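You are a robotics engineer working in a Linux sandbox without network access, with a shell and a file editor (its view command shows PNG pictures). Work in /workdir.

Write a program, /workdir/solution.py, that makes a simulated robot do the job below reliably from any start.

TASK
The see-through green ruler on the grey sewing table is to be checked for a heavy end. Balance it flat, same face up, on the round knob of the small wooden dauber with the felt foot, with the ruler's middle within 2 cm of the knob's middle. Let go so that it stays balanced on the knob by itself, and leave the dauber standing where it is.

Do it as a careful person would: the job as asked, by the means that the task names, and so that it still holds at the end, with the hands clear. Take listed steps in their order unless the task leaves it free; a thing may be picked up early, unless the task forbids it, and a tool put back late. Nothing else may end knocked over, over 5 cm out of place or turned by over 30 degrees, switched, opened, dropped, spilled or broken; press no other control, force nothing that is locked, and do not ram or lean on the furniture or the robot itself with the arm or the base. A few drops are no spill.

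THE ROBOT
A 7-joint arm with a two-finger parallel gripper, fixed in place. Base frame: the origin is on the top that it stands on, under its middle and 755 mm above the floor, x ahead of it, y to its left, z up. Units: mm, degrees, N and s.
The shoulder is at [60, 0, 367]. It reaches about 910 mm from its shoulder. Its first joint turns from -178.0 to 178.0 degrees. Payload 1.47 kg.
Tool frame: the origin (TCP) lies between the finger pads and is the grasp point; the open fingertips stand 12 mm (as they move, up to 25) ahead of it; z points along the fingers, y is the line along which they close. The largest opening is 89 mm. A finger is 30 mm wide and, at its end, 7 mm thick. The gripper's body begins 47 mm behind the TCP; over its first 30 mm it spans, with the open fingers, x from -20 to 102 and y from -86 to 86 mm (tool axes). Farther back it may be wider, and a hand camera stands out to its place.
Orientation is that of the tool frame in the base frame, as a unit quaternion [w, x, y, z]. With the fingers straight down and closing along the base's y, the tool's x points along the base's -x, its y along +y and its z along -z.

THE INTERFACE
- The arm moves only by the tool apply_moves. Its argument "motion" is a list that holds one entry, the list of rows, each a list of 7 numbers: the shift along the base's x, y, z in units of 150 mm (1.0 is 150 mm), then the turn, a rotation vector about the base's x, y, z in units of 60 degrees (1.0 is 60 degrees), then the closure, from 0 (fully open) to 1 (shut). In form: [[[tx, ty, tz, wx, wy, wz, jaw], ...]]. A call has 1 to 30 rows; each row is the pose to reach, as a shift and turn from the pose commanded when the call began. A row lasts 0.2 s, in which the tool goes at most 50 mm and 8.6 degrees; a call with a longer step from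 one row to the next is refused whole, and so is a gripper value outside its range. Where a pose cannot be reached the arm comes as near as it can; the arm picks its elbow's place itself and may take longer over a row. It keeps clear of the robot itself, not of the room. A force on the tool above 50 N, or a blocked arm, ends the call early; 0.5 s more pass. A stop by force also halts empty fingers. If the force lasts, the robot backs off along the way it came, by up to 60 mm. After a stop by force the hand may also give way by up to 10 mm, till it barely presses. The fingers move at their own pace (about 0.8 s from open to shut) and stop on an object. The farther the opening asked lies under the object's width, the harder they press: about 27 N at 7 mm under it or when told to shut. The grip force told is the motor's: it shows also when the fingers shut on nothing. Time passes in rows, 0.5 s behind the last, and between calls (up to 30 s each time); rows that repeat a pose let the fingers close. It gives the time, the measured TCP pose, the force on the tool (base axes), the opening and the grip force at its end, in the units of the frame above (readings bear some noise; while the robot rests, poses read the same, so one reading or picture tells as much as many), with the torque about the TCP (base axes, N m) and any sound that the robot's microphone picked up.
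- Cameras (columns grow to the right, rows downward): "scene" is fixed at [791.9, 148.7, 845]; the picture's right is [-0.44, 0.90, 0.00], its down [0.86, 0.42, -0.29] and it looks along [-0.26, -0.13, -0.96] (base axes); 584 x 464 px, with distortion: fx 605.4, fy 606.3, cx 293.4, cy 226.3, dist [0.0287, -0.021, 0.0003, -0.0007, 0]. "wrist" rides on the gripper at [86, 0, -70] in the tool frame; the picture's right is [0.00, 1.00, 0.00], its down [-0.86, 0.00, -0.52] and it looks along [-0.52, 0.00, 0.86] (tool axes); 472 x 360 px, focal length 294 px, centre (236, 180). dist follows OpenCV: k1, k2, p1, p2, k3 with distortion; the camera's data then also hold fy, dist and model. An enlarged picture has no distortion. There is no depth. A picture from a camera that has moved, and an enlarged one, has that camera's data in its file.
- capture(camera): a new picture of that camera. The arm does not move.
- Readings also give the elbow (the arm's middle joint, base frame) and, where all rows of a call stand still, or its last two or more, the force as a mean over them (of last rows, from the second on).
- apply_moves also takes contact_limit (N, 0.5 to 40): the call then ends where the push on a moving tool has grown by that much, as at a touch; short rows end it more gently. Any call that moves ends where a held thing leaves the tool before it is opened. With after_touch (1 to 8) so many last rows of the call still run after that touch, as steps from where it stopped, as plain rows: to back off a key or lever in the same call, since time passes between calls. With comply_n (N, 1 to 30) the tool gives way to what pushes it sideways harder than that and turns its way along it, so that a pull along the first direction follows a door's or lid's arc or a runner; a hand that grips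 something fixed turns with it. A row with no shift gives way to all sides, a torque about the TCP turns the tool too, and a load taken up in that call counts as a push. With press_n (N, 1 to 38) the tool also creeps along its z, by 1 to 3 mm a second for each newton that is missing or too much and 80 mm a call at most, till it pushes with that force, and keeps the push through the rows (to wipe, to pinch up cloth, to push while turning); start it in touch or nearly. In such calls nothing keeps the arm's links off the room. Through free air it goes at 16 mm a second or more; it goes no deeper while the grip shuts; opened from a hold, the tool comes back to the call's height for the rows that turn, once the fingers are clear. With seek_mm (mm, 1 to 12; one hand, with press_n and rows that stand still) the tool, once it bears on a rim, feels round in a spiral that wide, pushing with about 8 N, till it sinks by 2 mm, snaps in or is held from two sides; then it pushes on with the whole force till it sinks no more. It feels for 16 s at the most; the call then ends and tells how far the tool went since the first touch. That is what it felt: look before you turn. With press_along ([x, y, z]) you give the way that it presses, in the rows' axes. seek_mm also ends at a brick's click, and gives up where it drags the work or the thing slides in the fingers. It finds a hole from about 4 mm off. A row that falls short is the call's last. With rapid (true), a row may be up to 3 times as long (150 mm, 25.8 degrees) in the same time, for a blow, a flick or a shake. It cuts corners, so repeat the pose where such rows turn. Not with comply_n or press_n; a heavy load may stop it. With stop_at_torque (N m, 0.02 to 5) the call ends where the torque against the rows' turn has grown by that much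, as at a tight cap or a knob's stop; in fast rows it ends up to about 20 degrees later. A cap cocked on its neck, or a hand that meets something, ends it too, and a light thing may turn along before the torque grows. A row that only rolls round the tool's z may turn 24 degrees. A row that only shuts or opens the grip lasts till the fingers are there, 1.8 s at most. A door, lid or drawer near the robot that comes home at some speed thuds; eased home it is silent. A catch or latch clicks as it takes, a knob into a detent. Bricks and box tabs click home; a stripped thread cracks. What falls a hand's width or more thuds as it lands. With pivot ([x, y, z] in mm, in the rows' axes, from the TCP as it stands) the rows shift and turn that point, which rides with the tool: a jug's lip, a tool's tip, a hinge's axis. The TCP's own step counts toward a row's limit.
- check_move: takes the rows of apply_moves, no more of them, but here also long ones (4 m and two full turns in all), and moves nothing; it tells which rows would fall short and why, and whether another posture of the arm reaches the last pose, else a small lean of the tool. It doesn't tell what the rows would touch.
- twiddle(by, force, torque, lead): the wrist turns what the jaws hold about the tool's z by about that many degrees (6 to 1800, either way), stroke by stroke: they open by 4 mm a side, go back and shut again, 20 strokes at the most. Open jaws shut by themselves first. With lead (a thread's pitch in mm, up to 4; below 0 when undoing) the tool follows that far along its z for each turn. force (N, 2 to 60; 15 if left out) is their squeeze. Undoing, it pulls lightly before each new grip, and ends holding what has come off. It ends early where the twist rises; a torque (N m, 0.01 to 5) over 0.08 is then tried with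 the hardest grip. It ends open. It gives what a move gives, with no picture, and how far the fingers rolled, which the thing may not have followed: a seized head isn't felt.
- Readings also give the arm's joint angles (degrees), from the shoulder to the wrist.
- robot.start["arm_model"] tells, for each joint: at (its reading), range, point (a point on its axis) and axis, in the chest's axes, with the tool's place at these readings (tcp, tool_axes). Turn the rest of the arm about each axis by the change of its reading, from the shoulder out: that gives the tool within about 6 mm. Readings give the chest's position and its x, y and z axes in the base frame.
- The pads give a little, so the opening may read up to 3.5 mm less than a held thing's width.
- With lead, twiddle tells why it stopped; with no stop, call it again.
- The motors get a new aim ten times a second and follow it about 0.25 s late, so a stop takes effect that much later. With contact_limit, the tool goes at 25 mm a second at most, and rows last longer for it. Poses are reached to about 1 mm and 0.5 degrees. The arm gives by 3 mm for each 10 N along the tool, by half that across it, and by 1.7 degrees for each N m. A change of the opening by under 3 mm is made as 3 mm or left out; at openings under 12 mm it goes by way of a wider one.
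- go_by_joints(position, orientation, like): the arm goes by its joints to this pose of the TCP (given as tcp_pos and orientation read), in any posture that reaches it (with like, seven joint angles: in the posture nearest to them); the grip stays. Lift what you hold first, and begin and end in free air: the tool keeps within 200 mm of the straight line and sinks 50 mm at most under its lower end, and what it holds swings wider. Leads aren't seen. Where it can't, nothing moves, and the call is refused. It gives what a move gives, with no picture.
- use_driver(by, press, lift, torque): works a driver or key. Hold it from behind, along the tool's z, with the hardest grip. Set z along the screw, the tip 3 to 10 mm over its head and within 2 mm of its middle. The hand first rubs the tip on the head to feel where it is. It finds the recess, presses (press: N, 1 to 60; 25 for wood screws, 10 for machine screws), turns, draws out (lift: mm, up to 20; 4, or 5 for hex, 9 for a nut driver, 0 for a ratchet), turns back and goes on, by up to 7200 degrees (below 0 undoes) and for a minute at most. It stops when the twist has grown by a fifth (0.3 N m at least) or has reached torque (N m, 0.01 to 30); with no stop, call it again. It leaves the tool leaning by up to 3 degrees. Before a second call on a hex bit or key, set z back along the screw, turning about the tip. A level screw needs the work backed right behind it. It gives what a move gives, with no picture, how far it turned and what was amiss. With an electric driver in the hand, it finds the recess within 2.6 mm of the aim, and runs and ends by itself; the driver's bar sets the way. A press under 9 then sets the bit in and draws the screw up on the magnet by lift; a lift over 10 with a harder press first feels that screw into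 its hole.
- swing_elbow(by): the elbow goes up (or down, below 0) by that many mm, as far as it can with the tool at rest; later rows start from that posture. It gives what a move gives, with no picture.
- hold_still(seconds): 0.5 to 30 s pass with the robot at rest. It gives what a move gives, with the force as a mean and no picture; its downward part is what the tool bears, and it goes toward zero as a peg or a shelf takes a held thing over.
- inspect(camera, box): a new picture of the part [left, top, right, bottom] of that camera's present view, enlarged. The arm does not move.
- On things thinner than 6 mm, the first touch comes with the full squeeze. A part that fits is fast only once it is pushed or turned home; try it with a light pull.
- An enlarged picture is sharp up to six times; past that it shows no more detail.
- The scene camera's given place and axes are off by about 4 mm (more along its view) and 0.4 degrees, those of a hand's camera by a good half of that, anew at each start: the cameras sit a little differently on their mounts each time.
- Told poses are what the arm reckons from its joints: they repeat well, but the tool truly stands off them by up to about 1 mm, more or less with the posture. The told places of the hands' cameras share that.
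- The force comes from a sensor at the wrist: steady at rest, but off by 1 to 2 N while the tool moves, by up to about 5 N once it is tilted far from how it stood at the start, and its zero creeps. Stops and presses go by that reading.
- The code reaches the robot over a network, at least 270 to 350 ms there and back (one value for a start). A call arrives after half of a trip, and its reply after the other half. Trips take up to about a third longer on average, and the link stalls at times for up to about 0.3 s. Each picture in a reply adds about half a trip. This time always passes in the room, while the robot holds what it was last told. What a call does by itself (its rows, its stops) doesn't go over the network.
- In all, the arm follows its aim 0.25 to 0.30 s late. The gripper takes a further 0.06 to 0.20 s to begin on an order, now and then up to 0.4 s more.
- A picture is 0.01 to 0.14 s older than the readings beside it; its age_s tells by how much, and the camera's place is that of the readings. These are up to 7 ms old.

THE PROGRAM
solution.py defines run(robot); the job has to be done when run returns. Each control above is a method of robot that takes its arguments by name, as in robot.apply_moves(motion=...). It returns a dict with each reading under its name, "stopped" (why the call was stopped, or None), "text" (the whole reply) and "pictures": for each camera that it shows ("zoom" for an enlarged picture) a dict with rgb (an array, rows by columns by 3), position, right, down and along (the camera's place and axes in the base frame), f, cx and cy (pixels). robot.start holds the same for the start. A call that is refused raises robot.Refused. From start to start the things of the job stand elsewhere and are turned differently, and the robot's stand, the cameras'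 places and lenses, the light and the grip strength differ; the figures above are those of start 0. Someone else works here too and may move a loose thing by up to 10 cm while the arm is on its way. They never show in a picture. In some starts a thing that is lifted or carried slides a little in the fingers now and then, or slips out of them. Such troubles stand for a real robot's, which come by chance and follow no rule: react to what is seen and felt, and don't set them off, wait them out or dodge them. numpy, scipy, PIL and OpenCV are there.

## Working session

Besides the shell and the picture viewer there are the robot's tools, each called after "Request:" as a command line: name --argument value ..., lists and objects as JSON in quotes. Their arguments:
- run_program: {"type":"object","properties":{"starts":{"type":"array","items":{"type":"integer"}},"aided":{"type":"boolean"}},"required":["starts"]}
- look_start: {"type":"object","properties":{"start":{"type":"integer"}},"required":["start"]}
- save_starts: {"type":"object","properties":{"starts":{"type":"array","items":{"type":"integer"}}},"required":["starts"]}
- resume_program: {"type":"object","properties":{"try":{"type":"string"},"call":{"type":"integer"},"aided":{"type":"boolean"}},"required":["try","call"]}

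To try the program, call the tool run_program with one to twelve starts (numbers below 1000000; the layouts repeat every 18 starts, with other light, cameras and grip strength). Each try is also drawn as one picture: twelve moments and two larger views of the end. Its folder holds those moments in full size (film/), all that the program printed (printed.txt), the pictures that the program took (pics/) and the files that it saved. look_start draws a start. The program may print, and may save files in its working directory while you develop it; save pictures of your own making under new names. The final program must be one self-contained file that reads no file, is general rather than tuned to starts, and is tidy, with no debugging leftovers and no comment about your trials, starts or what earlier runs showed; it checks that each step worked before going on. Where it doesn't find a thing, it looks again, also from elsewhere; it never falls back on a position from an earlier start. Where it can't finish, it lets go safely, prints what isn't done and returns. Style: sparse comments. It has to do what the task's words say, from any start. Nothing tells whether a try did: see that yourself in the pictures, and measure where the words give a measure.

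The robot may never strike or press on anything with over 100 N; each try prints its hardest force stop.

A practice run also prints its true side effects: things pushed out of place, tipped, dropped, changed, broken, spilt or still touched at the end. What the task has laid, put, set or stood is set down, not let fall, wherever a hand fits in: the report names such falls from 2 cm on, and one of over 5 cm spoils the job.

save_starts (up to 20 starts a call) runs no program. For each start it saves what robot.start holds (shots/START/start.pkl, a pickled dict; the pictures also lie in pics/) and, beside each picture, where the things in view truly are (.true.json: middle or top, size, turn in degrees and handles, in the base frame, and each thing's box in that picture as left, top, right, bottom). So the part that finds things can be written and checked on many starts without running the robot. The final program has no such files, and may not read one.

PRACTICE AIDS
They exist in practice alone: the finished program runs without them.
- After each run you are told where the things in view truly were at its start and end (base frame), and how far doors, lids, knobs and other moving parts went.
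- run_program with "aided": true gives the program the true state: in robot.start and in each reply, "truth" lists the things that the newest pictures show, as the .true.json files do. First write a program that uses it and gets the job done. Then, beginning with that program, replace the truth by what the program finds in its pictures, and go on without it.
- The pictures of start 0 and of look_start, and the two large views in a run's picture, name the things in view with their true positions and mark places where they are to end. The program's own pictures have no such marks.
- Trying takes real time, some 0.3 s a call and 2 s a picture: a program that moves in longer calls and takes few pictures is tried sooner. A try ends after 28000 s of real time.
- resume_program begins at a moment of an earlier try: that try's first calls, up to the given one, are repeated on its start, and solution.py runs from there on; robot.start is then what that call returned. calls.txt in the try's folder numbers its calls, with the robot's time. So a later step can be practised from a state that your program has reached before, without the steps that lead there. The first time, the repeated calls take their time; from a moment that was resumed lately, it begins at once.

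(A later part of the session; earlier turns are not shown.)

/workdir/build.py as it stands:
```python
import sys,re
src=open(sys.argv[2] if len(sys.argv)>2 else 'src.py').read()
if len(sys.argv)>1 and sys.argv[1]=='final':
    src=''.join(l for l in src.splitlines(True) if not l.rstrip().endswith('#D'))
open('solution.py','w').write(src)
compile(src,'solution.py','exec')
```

Request:
run_program --starts '[216,217,218,219,220,221,222,223,224]'

```text
start 216: the program ran to its end; ended at 137 s after 79 calls; force stops 0; side effects: none; picture: runs/025_start216/film.png
truly, at the start (base frame, mm): quilting ruler middle [680.0, -95.0, -33.0], turned -98.0 degrees; felt dauber middle [730.0, 250.0, -4.0], turned -90.0 degrees
truly, at the end (base frame, mm): quilting ruler middle [730.0, 250.0, 29.0], turned -130.0 degrees; magnetic pin dish middle [750.0, 160.0, -22.0], turned -90.0 degrees; thread spool middle [920.0, 200.0, 58.0], turned 25.0 degrees; clip tin middle [910.0, 250.0, 0.0], turned -78.0 degrees; rolled floral fabric middle [900.0, -50.0, -10.0], turned -42.0 degrees; clip box middle [1080.0, 200.0, -5.0], turned -85.0 degrees; power adapter middle [820.0, -90.0, -20.0], turned -80.0 degrees; thread spool middle [1060.0, 45.0, 2.0], turned 175.0 degrees; pattern booklet middle [900.0, -80.0, -33.0], turned -82.0 degrees; thread stand middle [1075.0, 70.0, 120.0], turned -90.0 degrees
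Trying again: the ruler left the fingers.
Trying again: the ruler left the fingers.
Done: the ruler balances on the knob, 1 mm off its middle.

start 217: the program ran to its end; ended at 100 s after 57 calls; force stops 0; side effects: none; picture: runs/025_start217/film.png
truly, at the start (base frame, mm): quilting ruler middle [716.0, -84.0, -33.0], turned -98.0 degrees; felt dauber middle [730.0, 250.0, -4.0], turned -90.0 degrees
truly, at the end (base frame, mm): quilting ruler middle [731.0, 249.0, 29.0], turned -130.0 degrees; magnetic pin dish middle [750.0, 160.0, -22.0], turned -90.0 degrees; thread spool middle [920.0, 200.0, 58.0], turned 25.0 degrees; clip tin middle [910.0, 250.0, 0.0], turned -78.0 degrees; open tin of leather balm middle [850.0, 500.0, -26.0], turned -90.0 degrees; quilt clip middle [1035.0, 225.0, -25.0], turned -104.0 degrees; quilt clip middle [1035.0, 180.0, -25.0], turned -77.0 degrees; quilt clip middle [1063.0, 225.0, -25.0], turned -88.0 degrees; rolled floral fabric middle [900.0, -50.0, -10.0], turned -42.0 degrees; quilt clip middle [1063.0, 180.0, -25.0], turned -89.0 degrees; clip box middle [1080.0, 200.0, -5.0], turned -85.0 degrees; power adapter middle [820.0, -90.0, -20.0], turned -80.0 degrees; quilt clip middle [1091.0, 225.0, -25.0], turned -103.0 degrees; quilt clip middle [1091.0, 180.0, -25.0], turned -102.0 degrees; thread spool middle [1060.0, 45.0, 2.0], turned 175.0 degrees; pattern booklet middle [900.0, -80.0, -33.0], turned -82.0 degrees
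truly, parts that move: quilting frame back left clamp tab turns from 0 (shut) to 70 (open) degrees: -0 at the start, -0 to -0 on the way, -0 at the end; quilting frame back left machine clamp slides from 0 (shut) to 50 (open) mm: 0 at the start, 0 to 0 on the way, 0 at the end
Trying again: the ruler left the fingers.
Done: the ruler balances on the knob, 1 mm off its middle.

start 218: the program ran to its end; ended at 55 s after 31 calls; force stops 0; side effects: none; picture: runs/025_start218/film.png
truly, at the start (base frame, mm): quilting ruler middle [652.0, -31.0, -33.0], turned -98.0 degrees; felt dauber middle [730.0, 250.0, -4.0], turned -90.0 degrees
truly, at the end (base frame, mm): quilting ruler middle [729.0, 249.0, 29.0], turned -130.0 degrees; magnetic pin dish middle [750.0, 160.0, -22.0], turned -90.0 degrees; thread spool middle [920.0, 200.0, 58.0], turned 25.0 degrees; clip tin middle [910.0, 250.0, 0.0], turned -78.0 degrees; open tin of leather balm middle [850.0, 500.0, -26.0], turned -90.0 degrees; quilt clip middle [1035.0, 225.0, -25.0], turned -104.0 degrees; quilt clip middle [1035.0, 180.0, -25.0], turned -77.0 degrees; quilt clip middle [1063.0, 225.0, -25.0], turned -88.0 degrees; rolled floral fabric middle [900.0, -50.0, -10.0], turned -42.0 degrees; quilt clip middle [1063.0, 180.0, -25.0], turned -89.0 degrees; clip box middle [1080.0, 200.0, -5.0], turned -85.0 degrees; power adapter middle [820.0, -90.0, -20.0], turned -80.0 degrees; quilt clip middle [1091.0, 225.0, -25.0], turned -103.0 degrees; quilt clip middle [1091.0, 180.0, -25.0], turned -102.0 degrees; thread spool middle [1060.0, 45.0, 2.0], turned 175.0 degrees; pattern booklet middle [900.0, -80.0, -33.0], turned -82.0 degrees
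Done: the ruler balances on the knob, 1 mm off its middle.

start 219: the program ran to its end; ended at 65 s after 39 calls; force stops 0; side effects: none; picture: runs/025_start219/film.png
truly, at the start (base frame, mm): quilting ruler middle [643.0, -22.0, -33.0], turned -98.0 degrees; felt dauber middle [730.0, 250.0, -4.0], turned -90.0 degrees
truly, at the end (base frame, mm): quilting ruler middle [730.0, 250.0, 29.0], turned -130.0 degrees; felt dauber middle [730.0, 250.0, -4.0], turned -90.0 degrees; magnetic pin dish middle [750.0, 160.0, -22.0], turned -90.0 degrees; thread spool middle [920.0, 200.0, 58.0], turned 25.0 degrees; clip tin middle [910.0, 250.0, 0.0], turned -78.0 degrees; open tin of leather balm middle [850.0, 500.0, -26.0], turned -90.0 degrees; quilt clip middle [1035.0, 225.0, -25.0], turned -104.0 degrees; quilt clip middle [1035.0, 180.0, -25.0], turned -77.0 degrees; quilt clip middle [1063.0, 225.0, -25.0], turned -88.0 degrees; rolled floral fabric middle [900.0, -50.0, -10.0], turned -42.0 degrees; quilt clip middle [1063.0, 180.0, -25.0], turned -89.0 degrees; clip box middle [1080.0, 200.0, -5.0], turned -85.0 degrees; power adapter middle [820.0, -90.0, -20.0], turned -80.0 degrees; quilt clip middle [1091.0, 225.0, -25.0], turned -103.0 degrees; quilt clip middle [1091.0, 180.0, -25.0], turned -102.0 degrees; thread spool middle [1060.0, 45.0, 2.0], turned 175.0 degrees
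Trying again: the ruler has moved.
Done: the ruler balances on the knob, 1 mm off its middle.

start 220: the program ran to its end; ended at 143 s after 82 calls; force stops 0; side effects: none; picture: runs/025_start220/film.png
truly, at the start (base frame, mm): quilting ruler middle [733.0, -36.0, -33.0], turned -98.0 degrees; felt dauber middle [780.0, 250.0, -4.0], turned -90.0 degrees; quilting frame back left machine clamp middle [293.0, -250.0, 154.0], slid to 0.0 (shut 0.0, open 50.0)
truly, at the end (base frame, mm): quilting ruler middle [779.0, 249.0, 29.0], turned -130.0 degrees; felt dauber middle [780.0, 250.0, -4.0], turned -90.0 degrees; magnetic pin dish middle [800.0, 160.0, -22.0], turned -90.0 degrees; thread spool middle [970.0, 200.0, 58.0], turned 25.0 degrees; clip tin middle [960.0, 250.0, 0.0], turned -78.0 degrees; rolled floral fabric middle [950.0, -50.0, -10.0], turned -42.0 degrees; clip box middle [1130.0, 200.0, -5.0], turned -85.0 degrees; power adapter middle [870.0, -90.0, -20.0], turned -80.0 degrees; pattern booklet middle [950.0, -80.0, -33.0], turned -82.0 degrees
truly, parts that move: quilting frame back left machine clamp slides from 0 (shut) to 50 (open) mm: 0 at the start, 0 to 0 on the way, 0 at the end
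Trying again: the ruler has moved.
Trying again: the ruler left the fingers.
Done: the ruler balances on the knob, 1 mm off its middle.

start 221: the program ran to its end; ended at 61 s after 33 calls; force stops 0; side effects: none; picture: runs/025_start221/film.png
truly, at the start (base frame, mm): quilting ruler middle [692.0, -90.0, -33.0], turned -98.0 degrees; felt dauber middle [780.0, 250.0, -4.0], turned -90.0 degrees; magnetic pin dish middle [800.0, 160.0, -22.0], turned -90.0 degrees; power adapter middle [870.0, -90.0, -20.0], turned -80.0 degrees
truly, at the end (base frame, mm): quilting ruler middle [780.0, 250.0, 29.0], turned -130.0 degrees; magnetic pin dish middle [800.0, 160.0, -22.0], turned -90.0 degrees; thread spool middle [970.0, 200.0, 58.0], turned 25.0 degrees; clip tin middle [960.0, 250.0, 0.0], turned -78.0 degrees; open tin of leather balm middle [900.0, 500.0, -26.0], turned -90.0 degrees; quilt clip middle [1085.0, 225.0, -25.0], turned -104.0 degrees; quilt clip middle [1085.0, 180.0, -25.0], turned -77.0 degrees; quilt clip middle [1113.0, 225.0, -25.0], turned -88.0 degrees; rolled floral fabric middle [950.0, -50.0, -10.0], turned -42.0 degrees; quilt clip middle [1113.0, 180.0, -25.0], turned -89.0 degrees; clip box middle [1130.0, 200.0, -5.0], turned -85.0 degrees; power adapter middle [870.0, -90.0, -20.0], turned -80.0 degrees; pattern booklet middle [950.0, -80.0, -33.0], turned -82.0 degrees; thread stand middle [1125.0, 70.0, 120.0], turned -90.0 degrees
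Done: the ruler balances on the knob, 0 mm off its middle.

start 222: the program ran to its end; ended at 189 s after 110 calls; force stops 0; side effects: none; picture: runs/025_start222/film.png
truly, at the start (base frame, mm): quilting ruler middle [727.0, -194.0, -33.0], turned -98.0 degrees; felt dauber middle [730.0, 250.0, -4.0], turned -90.0 degrees; quilting frame back left clamp tab middle [242.0, -241.0, 175.0], turned to -0.0 degrees (shut 0.0, open 70.0); quilting frame back left machine clamp middle [243.0, -250.0, 154.0], slid to 0.0 (shut 0.0, open 50.0)
truly, at the end (base frame, mm): quilting ruler middle [722.0, 259.0, 29.0], turned -130.0 degrees; felt dauber middle [731.0, 249.0, -4.0], turned -90.0 degrees; magnetic pin dish middle [750.0, 160.0, -22.0], turned -90.0 degrees; thread spool middle [920.0, 200.0, 58.0], turned 25.0 degrees; clip tin middle [910.0, 250.0, 0.0], turned -78.0 degrees; quilt clip middle [1035.0, 180.0, -25.0], turned -77.0 degrees; quilt clip middle [1063.0, 180.0, -25.0], turned -89.0 degrees; rolled floral fabric middle [900.0, -50.0, -10.0], turned -42.0 degrees; clip box middle [1080.0, 200.0, -5.0], turned -85.0 degrees; power adapter middle [820.0, -90.0, -20.0], turned -80.0 degrees; quilt clip middle [1091.0, 180.0, -25.0], turned -102.0 degrees; thread spool middle [1060.0, 45.0, 2.0], turned 175.0 degrees; pattern booklet middle [900.0, -80.0, -33.0], turned -82.0 degrees; thread stand middle [1075.0, 70.0, 120.0], turned -90.0 degrees
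truly, parts that move: quilting frame back left clamp tab turns from 0 (shut) to 70 (open) degrees: -0 at the start, -0 to -0 on the way, -0 at the end; quilting frame back left machine clamp slides from 0 (shut) to 50 (open) mm: 0 at the start, 0 to 0 on the way, 0 at the end; white sewing machine foot lifter turns from 0 (shut) to 50 (open) degrees: 0.3 at the start, 0.3 to 0.3 on the way, 0.3 at the end
Trying again: the ruler left the fingers.
Trying again: the ruler left the fingers.
Trying again: the ruler left the fingers.
Trying again: the ruler left the fingers.
Trying again: the ruler left the fingers.
Done: the ruler balances on the knob, 12 mm off its middle.

start 223: the program ran to its end; ended at 88 s after 42 calls; force stops 0; side effects: none; picture: runs/025_start223/film.png
truly, at the start (base frame, mm): quilting ruler middle [763.0, -178.0, -33.0], turned -98.0 degrees; felt dauber middle [780.0, 250.0, -4.0], turned -90.0 degrees; quilting frame back left clamp tab middle [292.0, -241.0, 175.0], turned to -0.0 degrees (shut 0.0, open 70.0); quilting frame back left machine clamp middle [293.0, -250.0, 154.0], slid to 0.0 (shut 0.0, open 50.0); quilting frame top carriage middle [150.0, -354.0, 196.0], slid to 0.0 (shut 0.0, open 240.0)
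truly, at the end (base frame, mm): quilting ruler middle [780.0, 250.0, 29.0], turned -130.0 degrees; magnetic pin dish middle [800.0, 160.0, -22.0], turned -90.0 degrees; thread spool middle [970.0, 200.0, 58.0], turned 25.0 degrees; clip tin middle [960.0, 250.0, 0.0], turned -78.0 degrees; open tin of leather balm middle [900.0, 500.0, -26.0], turned -90.0 degrees; quilt clip middle [1085.0, 225.0, -25.0], turned -104.0 degrees; quilt clip middle [1085.0, 180.0, -25.0], turned -77.0 degrees; quilt clip middle [1113.0, 225.0, -25.0], turned -88.0 degrees; rolled floral fabric middle [950.0, -50.0, -10.0], turned -42.0 degrees; quilt clip middle [1113.0, 180.0, -25.0], turned -89.0 degrees; clip box middle [1130.0, 200.0, -5.0], turned -85.0 degrees; power adapter middle [870.0, -90.0, -20.0], turned -80.0 degrees; quilt clip middle [1141.0, 225.0, -25.0], turned -103.0 degrees; quilt clip middle [1141.0, 180.0, -25.0], turned -102.0 degrees; thread spool middle [1110.0, 45.0, 2.0], turned 175.0 degrees; pattern booklet middle [950.0, -80.0, -33.0], turned -82.0 degrees
truly, parts that move: quilting frame back left clamp tab turns from 0 (shut) to 70 (open) degrees: -0 at the start, -0 to -0 on the way, -0 at the end; quilting frame back left machine clamp slides from 0 (shut) to 50 (open) mm: 0 at the start, 0 to 0 on the way, 0 at the end; quilting frame top carriage slides from 0 (shut) to 240 (open) mm: 0 at the start, 0 to 0 on the way, 0 at the end
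Done: the ruler balances on the knob, 1 mm off its middle.

start 224: the program ran to its end; ended at 82 s after 42 calls; force stops 0; side effects: none; picture: runs/025_start224/film.png
truly, at the start (base frame, mm): quilting ruler middle [680.0, -183.0, -33.0], turned -98.0 degrees; felt dauber middle [730.0, 250.0, -4.0], turned -90.0 degrees; power adapter middle [820.0, -90.0, -20.0], turned -80.0 degrees; quilting frame top carriage middle [100.0, -354.0, 196.0], slid to 0.0 (shut 0.0, open 240.0)
truly, at the end (base frame, mm): quilting ruler middle [731.0, 250.0, 29.0], turned -130.0 degrees; felt dauber middle [730.0, 250.0, -4.0], turned -90.0 degrees; magnetic pin dish middle [750.0, 160.0, -22.0], turned -90.0 degrees; thread spool middle [920.0, 200.0, 58.0], turned 25.0 degrees; clip tin middle [910.0, 250.0, 0.0], turned -78.0 degrees; open tin of leather balm middle [850.0, 500.0, -26.0], turned -90.0 degrees; quilt clip middle [1035.0, 225.0, -25.0], turned -104.0 degrees; quilt clip middle [1035.0, 180.0, -25.0], turned -77.0 degrees; quilt clip middle [1063.0, 225.0, -25.0], turned -88.0 degrees; rolled floral fabric middle [900.0, -50.0, -10.0], turned -42.0 degrees; quilt clip middle [1063.0, 180.0, -25.0], turned -89.0 degrees; clip box middle [1080.0, 200.0, -5.0], turned -85.0 degrees; power adapter middle [820.0, -90.0, -20.0], turned -80.0 degrees; quilt clip middle [1091.0, 225.0, -25.0], turned -103.0 degrees; quilt clip middle [1091.0, 180.0, -25.0], turned -102.0 degrees; thread spool middle [1060.0, 45.0, 2.0], turned 175.0 degrees
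truly, parts that move: quilting frame top carriage slides from 0 (shut) to 240 (open) mm: 0 at the start, 0 to 0 on the way, 0 at the end
Done: the ruler balances on the knob, 1 mm off its middle.
```

View /workdir/runs/025_start222/film.png

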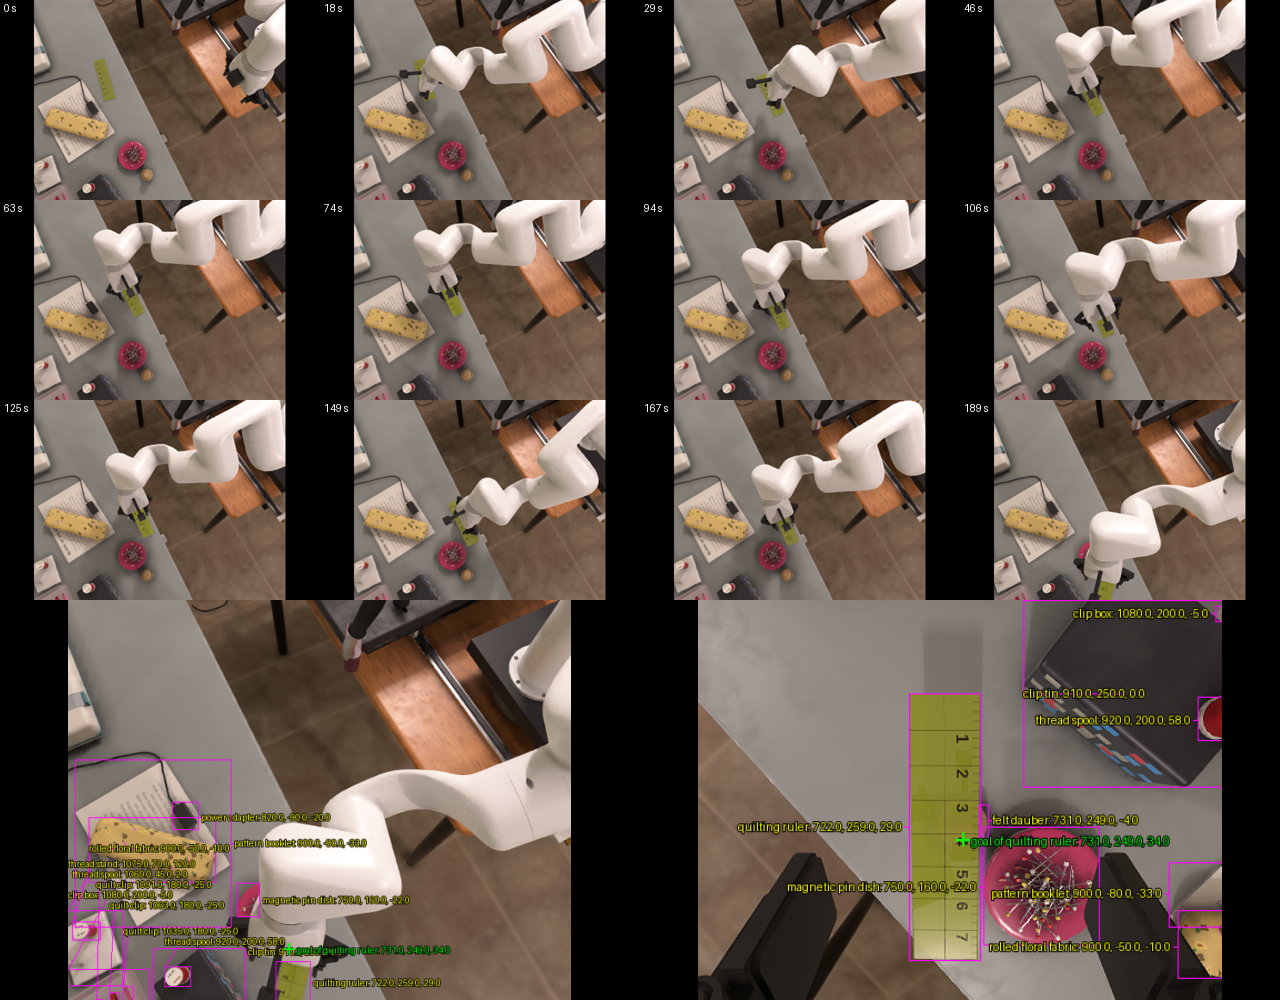

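```bash
cd /workdir && tail -25 runs/025_start222/calls.txt | cut -c1-220; ls runs/025_start222 runs/025_start222/pics | tail -20
```

```text
86 149.0 s apply_moves
87 151.0 s apply_moves
88 152.2 s apply_moves
89 152.5 s capture
90 155.9 s go_by_joints
91 156.2 s capture
92 158.0 s apply_moves
93 160.4 s apply_moves
94 160.7 s capture
95 162.0 s apply_moves
96 167.2 s apply_moves
97 168.4 s apply_moves
98 170.4 s apply_moves
99 171.6 s apply_moves
100 171.9 s capture
101 173.3 s apply_moves
102 175.9 s apply_moves
103 177.6 s apply_moves
104 177.8 s capture
105 181.6 s apply_moves
106 183.4 s apply_moves
107 185.0 s apply_moves
108 185.3 s capture
109 188.3 s hold_still
110 188.6 s capture
099_wrist.json
099_wrist.png
102_wrist.json
102_wrist.png
107_wrist.json
107_wrist.png
113_wrist.json
113_wrist.png
115_wrist.json
115_wrist.png
119_wrist.json
119_wrist.png
126_wrist.json
126_wrist.png
131_wrist.json
131_wrist.png
135_wrist.json
135_wrist.png
138_wrist.json
138_wrist.png
```

Request:
run_program --starts '[225,226,227,228,229,230,231,232,233]'

```text
start 225: the program ran to its end; ended at 83 s after 42 calls; force stops 0; side effects: none; picture: runs/026_start225/film.png
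truly, at the start (base frame, mm): quilting ruler middle [713.0, -227.0, -33.0], turned -98.0 degrees; felt dauber middle [730.0, 250.0, -4.0], turned -90.0 degrees; quilting frame back left clamp tab middle [242.0, -241.0, 175.0], turned to -0.0 degrees (shut 0.0, open 70.0); quilting frame back left machine clamp middle [243.0, -250.0, 154.0], slid to 0.0 (shut 0.0, open 50.0); quilting frame back right clamp tab middle [251.0, -481.0, 175.0], turned to -0.0 degrees (shut 0.0, open 70.0); quilting frame back right machine clamp middle [251.0, -472.0, 154.0], slid to 0.0 (shut 0.0, open 50.0); quilting frame top carriage middle [100.0, -354.0, 196.0], slid to 0.0 (shut 0.0, open 240.0)
truly, at the end (base frame, mm): quilting ruler middle [731.0, 250.0, 29.0], turned -130.0 degrees; felt dauber middle [730.0, 250.0, -4.0], turned -90.0 degrees; magnetic pin dish middle [750.0, 160.0, -22.0], turned -90.0 degrees; thread spool middle [920.0, 200.0, 58.0], turned 25.0 degrees; clip tin middle [910.0, 250.0, 0.0], turned -78.0 degrees; open tin of leather balm middle [850.0, 500.0, -26.0], turned -90.0 degrees; rolled floral fabric middle [900.0, -50.0, -10.0], turned -42.0 degrees; clip box middle [1080.0, 200.0, -5.0], turned -85.0 degrees; power adapter middle [820.0, -90.0, -20.0], turned -80.0 degrees; pattern booklet middle [900.0, -80.0, -33.0], turned -82.0 degrees
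truly, parts that move: quilting frame back left clamp tab turns from 0 (shut) to 70 (open) degrees: -0 at the start, -0 to -0 on the way, -0 at the end; quilting frame back left machine clamp slides from 0 (shut) to 50 (open) mm: 0 at the start, 0 to 0 on the way, 0 at the end; quilting frame back right clamp tab turns from 0 (shut) to 70 (open) degrees: -0 at the start, -0 to -0 on the way, -0 at the end; quilting frame back right machine clamp slides from 0 (shut) to 50 (open) mm: 0 at the start, 0 to 0 on the way, 0 at the end; quilting frame top carriage slides from 0 (shut) to 240 (open) mm: 0 at the start, 0 to 0 on the way, 0 at the end; white sewing machine foot lifter turns from 0 (shut) to 50 (open) degrees: 0.3 at the start, 0.3 to 0.3 on the way, 0.3 at the end
Done: the ruler balances on the knob, 1 mm off its middle.

start 226: the program ran to its end; ended at 60 s after 31 calls; force stops 0; side effects: none; picture: runs/026_start226/film.png
truly, at the start (base frame, mm): quilting ruler middle [666.0, -76.0, -33.0], turned -98.0 degrees; felt dauber middle [730.0, 250.0, -4.0], turned -90.0 degrees; magnetic pin dish middle [750.0, 160.0, -22.0], turned -90.0 degrees
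truly, at the end (base frame, mm): quilting ruler middle [730.0, 250.0, 29.0], turned -130.0 degrees; felt dauber middle [730.0, 250.0, -4.0], turned -90.0 degrees; magnetic pin dish middle [750.0, 160.0, -22.0], turned -90.0 degrees; thread spool middle [920.0, 200.0, 58.0], turned 25.0 degrees; clip tin middle [910.0, 250.0, 0.0], turned -78.0 degrees; open tin of leather balm middle [850.0, 500.0, -26.0], turned -90.0 degrees; rolled floral fabric middle [900.0, -50.0, -10.0], turned -42.0 degrees; clip box middle [1080.0, 200.0, -5.0], turned -85.0 degrees; power adapter middle [820.0, -90.0, -20.0], turned -80.0 degrees; thread spool middle [1060.0, 45.0, 2.0], turned 175.0 degrees; pattern booklet middle [900.0, -80.0, -33.0], turned -82.0 degrees; thread stand middle [1075.0, 70.0, 120.0], turned -90.0 degrees
Done: the ruler balances on the knob, 0 mm off its middle.

start 227: the program ran to its end; ended at 54 s after 31 calls; force stops 0; side effects: none; picture: runs/026_start227/film.png
truly, at the start (base frame, mm): quilting ruler middle [690.0, -50.0, -33.0], turned -98.0 degrees; felt dauber middle [730.0, 250.0, -4.0], turned -90.0 degrees
truly, at the end (base frame, mm): quilting ruler middle [730.0, 250.0, 29.0], turned -130.0 degrees; felt dauber middle [730.0, 250.0, -4.0], turned -90.0 degrees; magnetic pin dish middle [750.0, 160.0, -22.0], turned -90.0 degrees; thread spool middle [920.0, 200.0, 58.0], turned 25.0 degrees; clip tin middle [910.0, 250.0, 0.0], turned -78.0 degrees; open tin of leather balm middle [850.0, 500.0, -26.0], turned -90.0 degrees; quilt clip middle [1035.0, 225.0, -25.0], turned -104.0 degrees; quilt clip middle [1035.0, 180.0, -25.0], turned -77.0 degrees; quilt clip middle [1063.0, 225.0, -25.0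], turned -88.0 degrees; rolled floral fabric middle [900.0, -50.0, -10.0], turned -42.0 degrees; quilt clip middle [1063.0, 180.0, -25.0], turned -89.0 degrees; clip box middle [1080.0, 200.0, -5.0], turned -85.0 degrees; power adapter middle [820.0, -90.0, -20.0], turned -80.0 degrees; quilt clip middle [1091.0, 225.0, -25.0], turned -103.0 degrees; quilt clip middle [1091.0, 180.0, -25.0], turned -102.0 degrees; thread spool middle [1060.0, 45.0, 2.0], turned 175.0 degrees
Done: the ruler balances on the knob, 0 mm off its middle.

start 228: the program ran to its end; ended at 309 s after 159 calls; force stops 0; side effects: none; picture: runs/026_start228/film.png
truly, at the start (base frame, mm): quilting ruler middle [654.0, -68.0, -33.0], turned -98.0 degrees; felt dauber middle [730.0, 250.0, -4.0], turned -90.0 degrees; magnetic pin dish middle [750.0, 160.0, -22.0], turned -90.0 degrees; thread spool middle [920.0, 200.0, 58.0], turned 25.0 degrees; clip tin middle [910.0, 250.0, 0.0], turned -78.0 degrees; open tin of leather balm middle [850.0, 500.0, -26.0], turned -90.0 degrees
truly, at the end (base frame, mm): quilting ruler middle [731.0, 249.0, 29.0], turned -131.0 degrees; magnetic pin dish middle [750.0, 160.0, -22.0], turned -90.0 degrees; thread spool middle [920.0, 200.0, 58.0], turned 25.0 degrees; clip tin middle [910.0, 250.0, 0.0], turned -78.0 degrees; rolled floral fabric middle [900.0, -50.0, -10.0], turned -42.0 degrees; clip box middle [1080.0, 200.0, -5.0], turned -85.0 degrees; power adapter middle [820.0, -90.0, -20.0], turned -80.0 degrees; pattern booklet middle [900.0, -80.0, -33.0], turned -82.0 degrees
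Trying again: the ruler left the fingers.
Trying again: the ruler left the fingers.
Trying again: the ruler left the fingers.
Trying again: the ruler left the fingers.
Done: the ruler balances on the knob, 1 mm off its middle.

start 229: the program ran to its end; ended at 168 s after 102 calls; force stops 0; side effects: none; picture: runs/026_start229/film.png
truly, at the start (base frame, mm): quilting ruler middle [731.0, -126.0, -33.0], turned -98.0 degrees; felt dauber middle [780.0, 250.0, -4.0], turned -90.0 degrees; quilting frame back left clamp tab middle [292.0, -241.0, 175.0], turned to -0.0 degrees (shut 0.0, open 70.0); quilting frame back left machine clamp middle [293.0, -250.0, 154.0], slid to 0.0 (shut 0.0, open 50.0)
truly, at the end (base frame, mm): quilting ruler middle [782.0, 249.0, 29.0], turned -130.0 degrees; felt dauber middle [780.0, 250.0, -4.0], turned -90.0 degrees; magnetic pin dish middle [800.0, 160.0, -22.0], turned -90.0 degrees; thread spool middle [970.0, 200.0, 58.0], turned 25.0 degrees; clip tin middle [960.0, 250.0, 0.0], turned -78.0 degrees; open tin of leather balm middle [900.0, 500.0, -26.0], turned -90.0 degrees; rolled floral fabric middle [950.0, -50.0, -10.0], turned -42.0 degrees; clip box middle [1130.0, 200.0, -5.0], turned -85.0 degrees; power adapter middle [870.0, -90.0, -20.0], turned -80.0 degrees; pattern booklet middle [950.0, -80.0, -33.0], turned -82.0 degrees
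truly, parts that move: quilting frame back left clamp tab turns from 0 (shut) to 70 (open) degrees: -0 at the start, -0 to -0 on the way, -0 at the end; quilting frame back left machine clamp slides from 0 (shut) to 50 (open) mm: 0 at the start, 0 to 0 on the way, 0 at the end
Trying again: the ruler has moved.
Trying again: the ruler left the fingers.
Trying again: the ruler left the fingers.
Trying again: the ruler left the fingers.
Done: the ruler balances on the knob, 1 mm off its middle.

start 230: the program ran to its end; ended at 95 s after 50 calls; force stops 0; side effects: none; picture: runs/026_start230/film.png
truly, at the start (base frame, mm): quilting ruler middle [661.0, -107.0, -33.0], turned -98.0 degrees; felt dauber middle [730.0, 250.0, -4.0], turned -90.0 degrees; quilting frame back left clamp tab middle [242.0, -241.0, 175.0], turned to -0.0 degrees (shut 0.0, open 70.0); quilting frame back left machine clamp middle [243.0, -250.0, 154.0], slid to 0.0 (shut 0.0, open 50.0); quilting frame top carriage middle [100.0, -354.0, 196.0], slid to 0.0 (shut 0.0, open 240.0); quilting frame carriage brake middle [29.0, -204.0, 118.0], turned to -0.0 degrees (shut 0.0, open 70.0)
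truly, at the end (base frame, mm): quilting ruler middle [729.0, 249.0, 29.0], turned -130.0 degrees; felt dauber middle [730.0, 250.0, -4.0], turned -90.0 degrees; magnetic pin dish middle [750.0, 160.0, -22.0], turned -90.0 degrees; thread spool middle [920.0, 200.0, 58.0], turned 25.0 degrees; clip tin middle [910.0, 250.0, 0.0], turned -78.0 degrees; open tin of leather balm middle [850.0, 500.0, -26.0], turned -90.0 degrees; rolled floral fabric middle [900.0, -50.0, -10.0], turned -42.0 degrees; power adapter middle [820.0, -90.0, -20.0], turned -80.0 degrees; clip box middle [1080.0, 200.0, -5.0], turned -85.0 degrees; pattern booklet middle [900.0, -80.0, -33.0], turned -82.0 degrees
truly, parts that move: quilting frame back left clamp tab turns from 0 (shut) to 70 (open) degrees: -0 at the start, -0 to -0 on the way, -0 at the end; quilting frame back left machine clamp slides from 0 (shut) to 50 (open) mm: 0 at the start, 0 to 0 on the way, 0 at the end; quilting frame top carriage slides from 0 (shut) to 240 (open) mm: 0 at the start, 0 to 0 on the way, 0 at the end; quilting frame carriage brake turns from 0 (shut) to 70 (open) degrees: -0 at the start, -0 to -0 on the way, -0 at the end
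Trying again: the ruler has moved.
Done: the ruler balances on the knob, 0 mm off its middle.

start 231: the program ran to its end; ended at 80 s after 45 calls; force stops 0; side effects: none; picture: runs/026_start231/film.png
truly, at the start (base frame, mm): quilting ruler middle [711.0, -95.0, -33.0], turned -98.0 degrees; felt dauber middle [730.0, 200.0, -4.0], turned -90.0 degrees
truly, at the end (base frame, mm): quilting ruler middle [731.0, 200.0, 29.0], turned -130.0 degrees; magnetic pin dish middle [750.0, 110.0, -22.0], turned -90.0 degrees; thread spool middle [920.0, 150.0, 58.0], turned 25.0 degrees; clip tin middle [910.0, 200.0, 0.0], turned -78.0 degrees; open tin of leather balm middle [850.0, 450.0, -26.0], turned -90.0 degrees; rolled floral fabric middle [900.0, -100.0, -10.0], turned -42.0 degrees; clip box middle [1080.0, 150.0, -5.0], turned -85.0 degrees; power adapter middle [820.0, -140.0, -20.0], turned -80.0 degrees; pattern booklet middle [900.0, -130.0, -33.0], turned -82.0 degrees
Done: the ruler balances on the knob, 1 mm off its middle.

start 232: the program ran to its end; ended at 90 s after 50 calls; force stops 2, the hardest at 50 N; side effects: none; picture: runs/026_start232/film.png
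truly, at the start (base frame, mm): quilting ruler middle [728.0, -43.0, -33.0], turned -98.0 degrees; felt dauber middle [780.0, 250.0, -4.0], turned -90.0 degrees; quilting frame top carriage middle [150.0, -354.0, 196.0], slid to 0.0 (shut 0.0, open 240.0)
truly, at the end (base frame, mm): quilting ruler middle [781.0, 250.0, 29.0], turned -130.0 degrees; magnetic pin dish middle [800.0, 160.0, -22.0], turned -90.0 degrees; thread spool middle [970.0, 200.0, 58.0], turned 25.0 degrees; clip tin middle [960.0, 250.0, 0.0], turned -78.0 degrees; quilt clip middle [1085.0, 225.0, -25.0], turned -104.0 degrees; quilt clip middle [1085.0, 180.0, -25.0], turned -77.0 degrees; quilt clip middle [1113.0, 225.0, -25.0], turned -88.0 degrees; rolled floral fabric middle [950.0, -50.0, -10.0], turned -42.0 degrees; quilt clip middle [1113.0, 180.0, -25.0], turned -89.0 degrees; clip box middle [1130.0, 200.0, -5.0], turned -85.0 degrees; power adapter middle [870.0, -90.0, -20.0], turned -80.0 degrees; quilt clip middle [1141.0, 225.0, -25.0], turned -103.0 degrees; quilt clip middle [1141.0, 180.0, -25.0], turned -102.0 degrees; thread spool middle [1110.0, 45.0, 2.0], turned 175.0 degrees; pattern booklet middle [950.0, -80.0, -33.0], turned -82.0 degrees; thread stand middle [1125.0, 70.0, 120.0], turned -90.0 degrees
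truly, parts that move: quilting frame top carriage slides from 0 (shut) to 240 (open) mm: 0 at the start, 0 to 0 on the way, -0 at the end
Trying again: the ruler has moved.
Done: the ruler balances on the knob, 1 mm off its middle.

start 233: the program ran to its end; ended at 87 s after 43 calls; force stops 0; side effects: none; picture: runs/026_start233/film.png
truly, at the start (base frame, mm): quilting ruler middle [685.0, -247.0, -33.0], turned -98.0 degrees; felt dauber middle [730.0, 250.0, -4.0], turned -90.0 degrees; quilting frame top carriage middle [100.0, -354.0, 196.0], slid to 0.0 (shut 0.0, open 240.0)
truly, at the end (base frame, mm): quilting ruler middle [730.0, 250.0, 29.0], turned -130.0 degrees; magnetic pin dish middle [750.0, 160.0, -22.0], turned -90.0 degrees; thread spool middle [920.0, 200.0, 58.0], turned 25.0 degrees; clip tin middle [910.0, 250.0, 0.0], turned -78.0 degrees; rolled floral fabric middle [900.0, -50.0, -10.0], turned -42.0 degrees; clip box middle [1080.0, 200.0, -5.0], turned -85.0 degrees; power adapter middle [820.0, -90.0, -20.0], turned -80.0 degrees; pattern booklet middle [900.0, -80.0, -33.0], turned -82.0 degrees; thread stand middle [1075.0, 70.0, 120.0], turned -90.0 degrees
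truly, parts that move: quilting frame top carriage slides from 0 (shut) to 240 (open) mm: 0 at the start, 0 to 0 on the way, 0 at the end
Done: the ruler balances on the knob, 1 mm off its middle.
```

View /workdir/runs/026_start232/film.png

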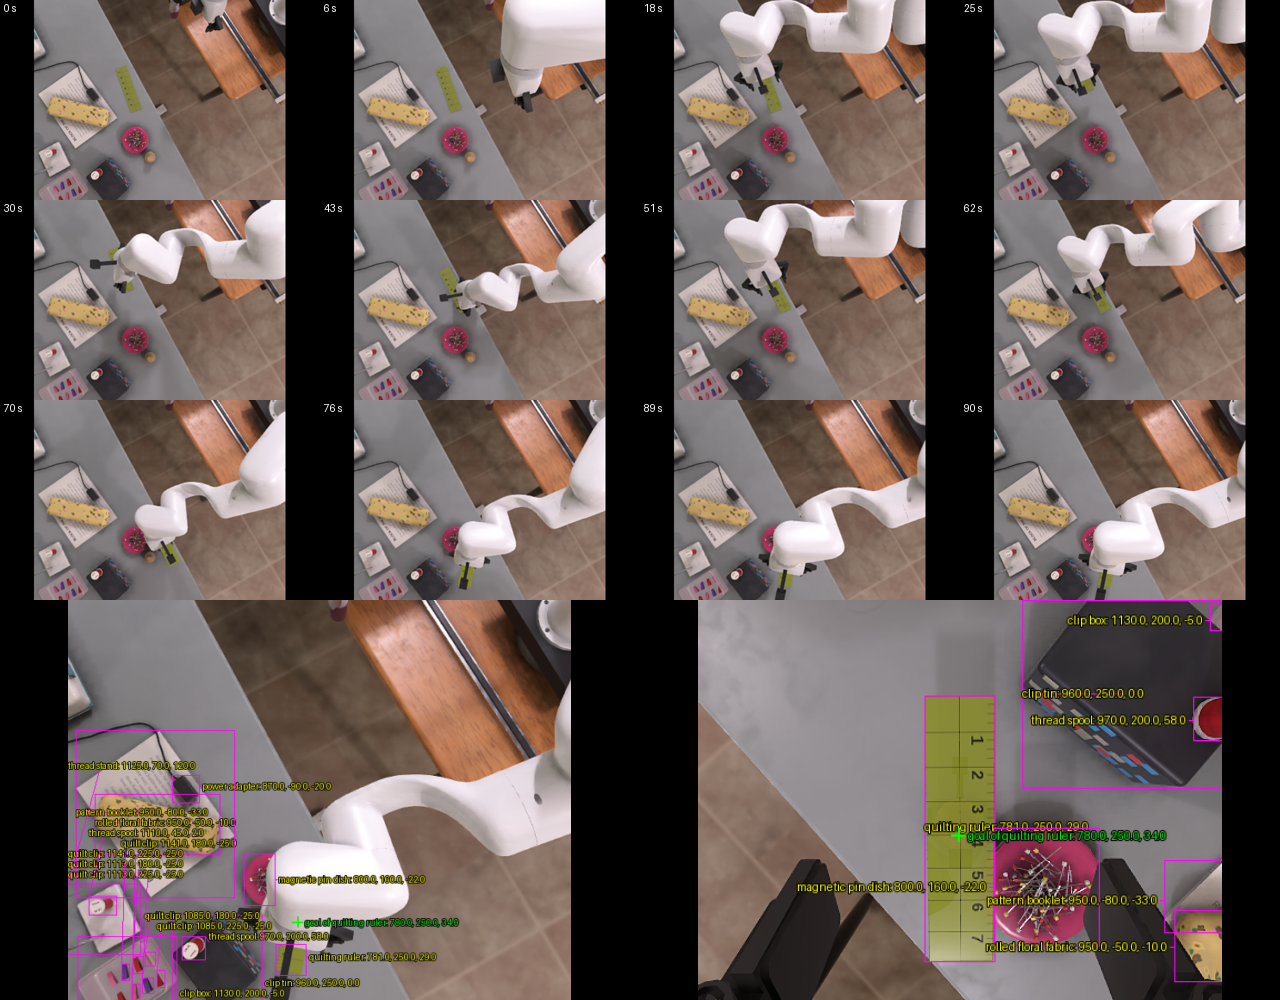

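View /workdir/runs/026_start228/film.png

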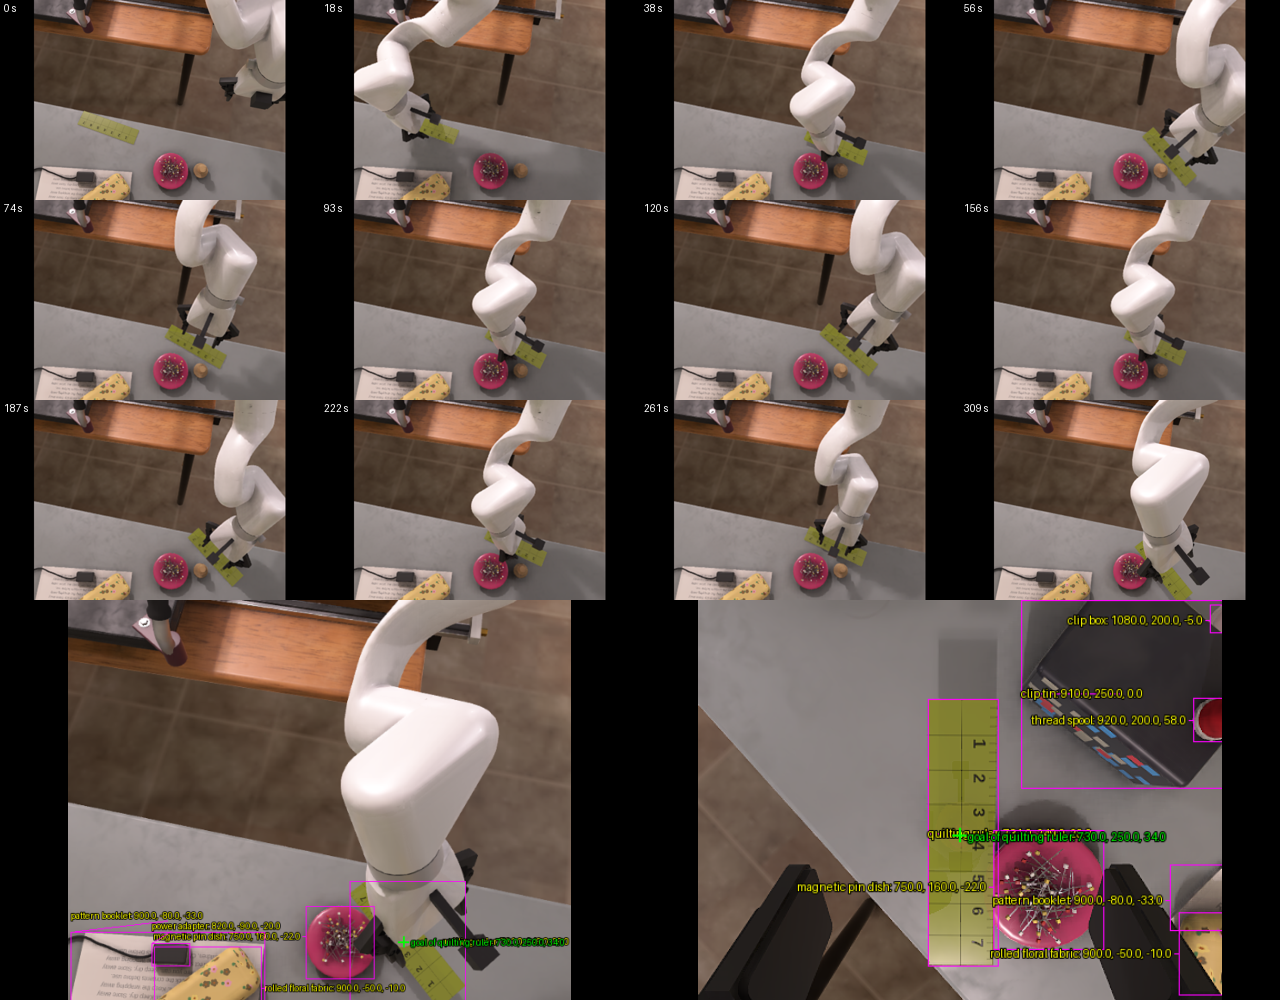

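```bash
cd /workdir && cat runs/026_start232/calls.txt | cut -c1-220; ls runs/026_start232 runs/026_start232/film; cat runs/026_start232/printed.txt
```

```text
1 1.6 s apply_moves
2 3.2 s apply_moves
3 5.8 s apply_moves
4 12.7 s go_by_joints
5 13.0 s capture
6 15.2 s go_by_joints
7 15.5 s capture
8 18.1 s go_by_joints
9 18.4 s capture
10 20.2 s apply_moves
11 22.6 s apply_moves
12 22.9 s capture
13 24.9 s apply_moves
14 26.3 s apply_moves
15 26.6 s capture
16 30.3 s go_by_joints
17 30.5 s capture
18 33.2 s apply_moves
19 35.6 s apply_moves
20 35.9 s capture
21 40.2 s apply_moves
22 43.2 s apply_moves
23 45.0 s apply_moves
24 46.3 s apply_moves
25 46.6 s capture
26 50.5 s go_by_joints
27 50.8 s capture
28 52.5 s apply_moves
29 54.9 s apply_moves
30 55.2 s capture
31 56.5 s apply_moves
32 60.9 s apply_moves
33 62.1 s apply_moves
34 64.1 s apply_moves
35 65.3 s apply_moves
36 65.5 s capture
37 67.0 s apply_moves
38 70.3 s apply_moves
39 71.9 s apply_moves
40 72.2 s capture
41 75.9 s apply_moves
42 76.2 s capture
43 79.1 s apply_moves
44 79.4 s capture
45 81.9 s apply_moves
46 83.9 s apply_moves
47 85.9 s apply_moves
48 86.1 s capture
49 89.2 s hold_still
50 89.4 s capture
runs/026_start232:
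calls.txt
film
film.png
pics
printed.txt
solution.py

runs/026_start232/film:
00_0s.png
01_6s.png
02_18s.png
03_25s.png
04_30s.png
05_43s.png
06_51s.png
07_62s.png
08_70s.png
09_76s.png
10_89s.png
11_90s.png
Trying again: the ruler has moved.
Done: the ruler balances on the knob, 1 mm off its middle.
```

```bash
cd /workdir && cp solution.py final_v4.py && python3 build.py dev && cat b2.sh
```

```text
#!/bin/bash
for d in $(ls -d runs/$1*/); do echo "== $d"; grep -v -E '^   (move|swing)|^      print|^      lies|^      fingers 0|^in hand \[ ?-?[0-3]\.[0-9]? +-?[0-1]\.[0-9]? +-?[0-1]\.[0-9]? ?\] [0-9.]+ [01]\.' $d/log.txt | sed -E 's/Lane\(edge=array\(\[([0-9]+)[^)]*\), heading=np.float64\(([0-9.]{4})[0-9]*\), /edge \1 \2 /; s/ +/ /g' | awk '/^sight none/{print; next} /^sight/{s=$0; sub(/ \[[0-9 ]+\] \[.*/,"",s); next} /^GRIP/{printf "%s GRIP ", substr(s,7); s=""; g=1; next} {if (s!="" && !g) printf "%s | ", substr(s,7); s=""; g=0; print}' | cut -c1-${2:-140}; done
```

Request:
run_program --starts '[232]'

```text
start 232: the program ran to its end; ended at 94 s after 50 calls; force stops 2, the hardest at 50 N; side effects: none; picture: runs/027_start232/film.png
truly, at the start (base frame, mm): quilting ruler middle [728.0, -43.0, -33.0], turned -98.0 degrees; felt dauber middle [780.0, 250.0, -4.0], turned -90.0 degrees; quilting frame top carriage middle [150.0, -354.0, 196.0], slid to 0.0 (shut 0.0, open 240.0)
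truly, at the end (base frame, mm): quilting ruler middle [780.0, 250.0, 29.0], turned -131.0 degrees; magnetic pin dish middle [800.0, 160.0, -22.0], turned -90.0 degrees; thread spool middle [970.0, 200.0, 58.0], turned 25.0 degrees; clip tin middle [960.0, 250.0, 0.0], turned -78.0 degrees; quilt clip middle [1085.0, 225.0, -25.0], turned -104.0 degrees; quilt clip middle [1085.0, 180.0, -25.0], turned -77.0 degrees; quilt clip middle [1113.0, 225.0, -25.0], turned -88.0 degrees; rolled floral fabric middle [950.0, -50.0, -10.0], turned -42.0 degrees; quilt clip middle [1113.0, 180.0, -25.0], turned -89.0 degrees; clip box middle [1130.0, 200.0, -5.0], turned -85.0 degrees; power adapter middle [870.0, -90.0, -20.0], turned -80.0 degrees; quilt clip middle [1141.0, 225.0, -25.0], turned -103.0 degrees; quilt clip middle [1141.0, 180.0, -25.0], turned -102.0 degrees; thread spool middle [1110.0, 45.0, 2.0], turned 175.0 degrees; pattern booklet middle [950.0, -80.0, -33.0], turned -82.0 degrees; thread stand middle [1125.0, 70.0, 120.0], turned -90.0 degrees
truly, parts that move: quilting frame top carriage slides from 0 (shut) to 240 (open) mm: 0 at the start, 0 to 0 on the way, -0 at the end
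Trying again: the ruler has moved.
Done: the ruler balances on the knob, 1 mm off its middle.
```

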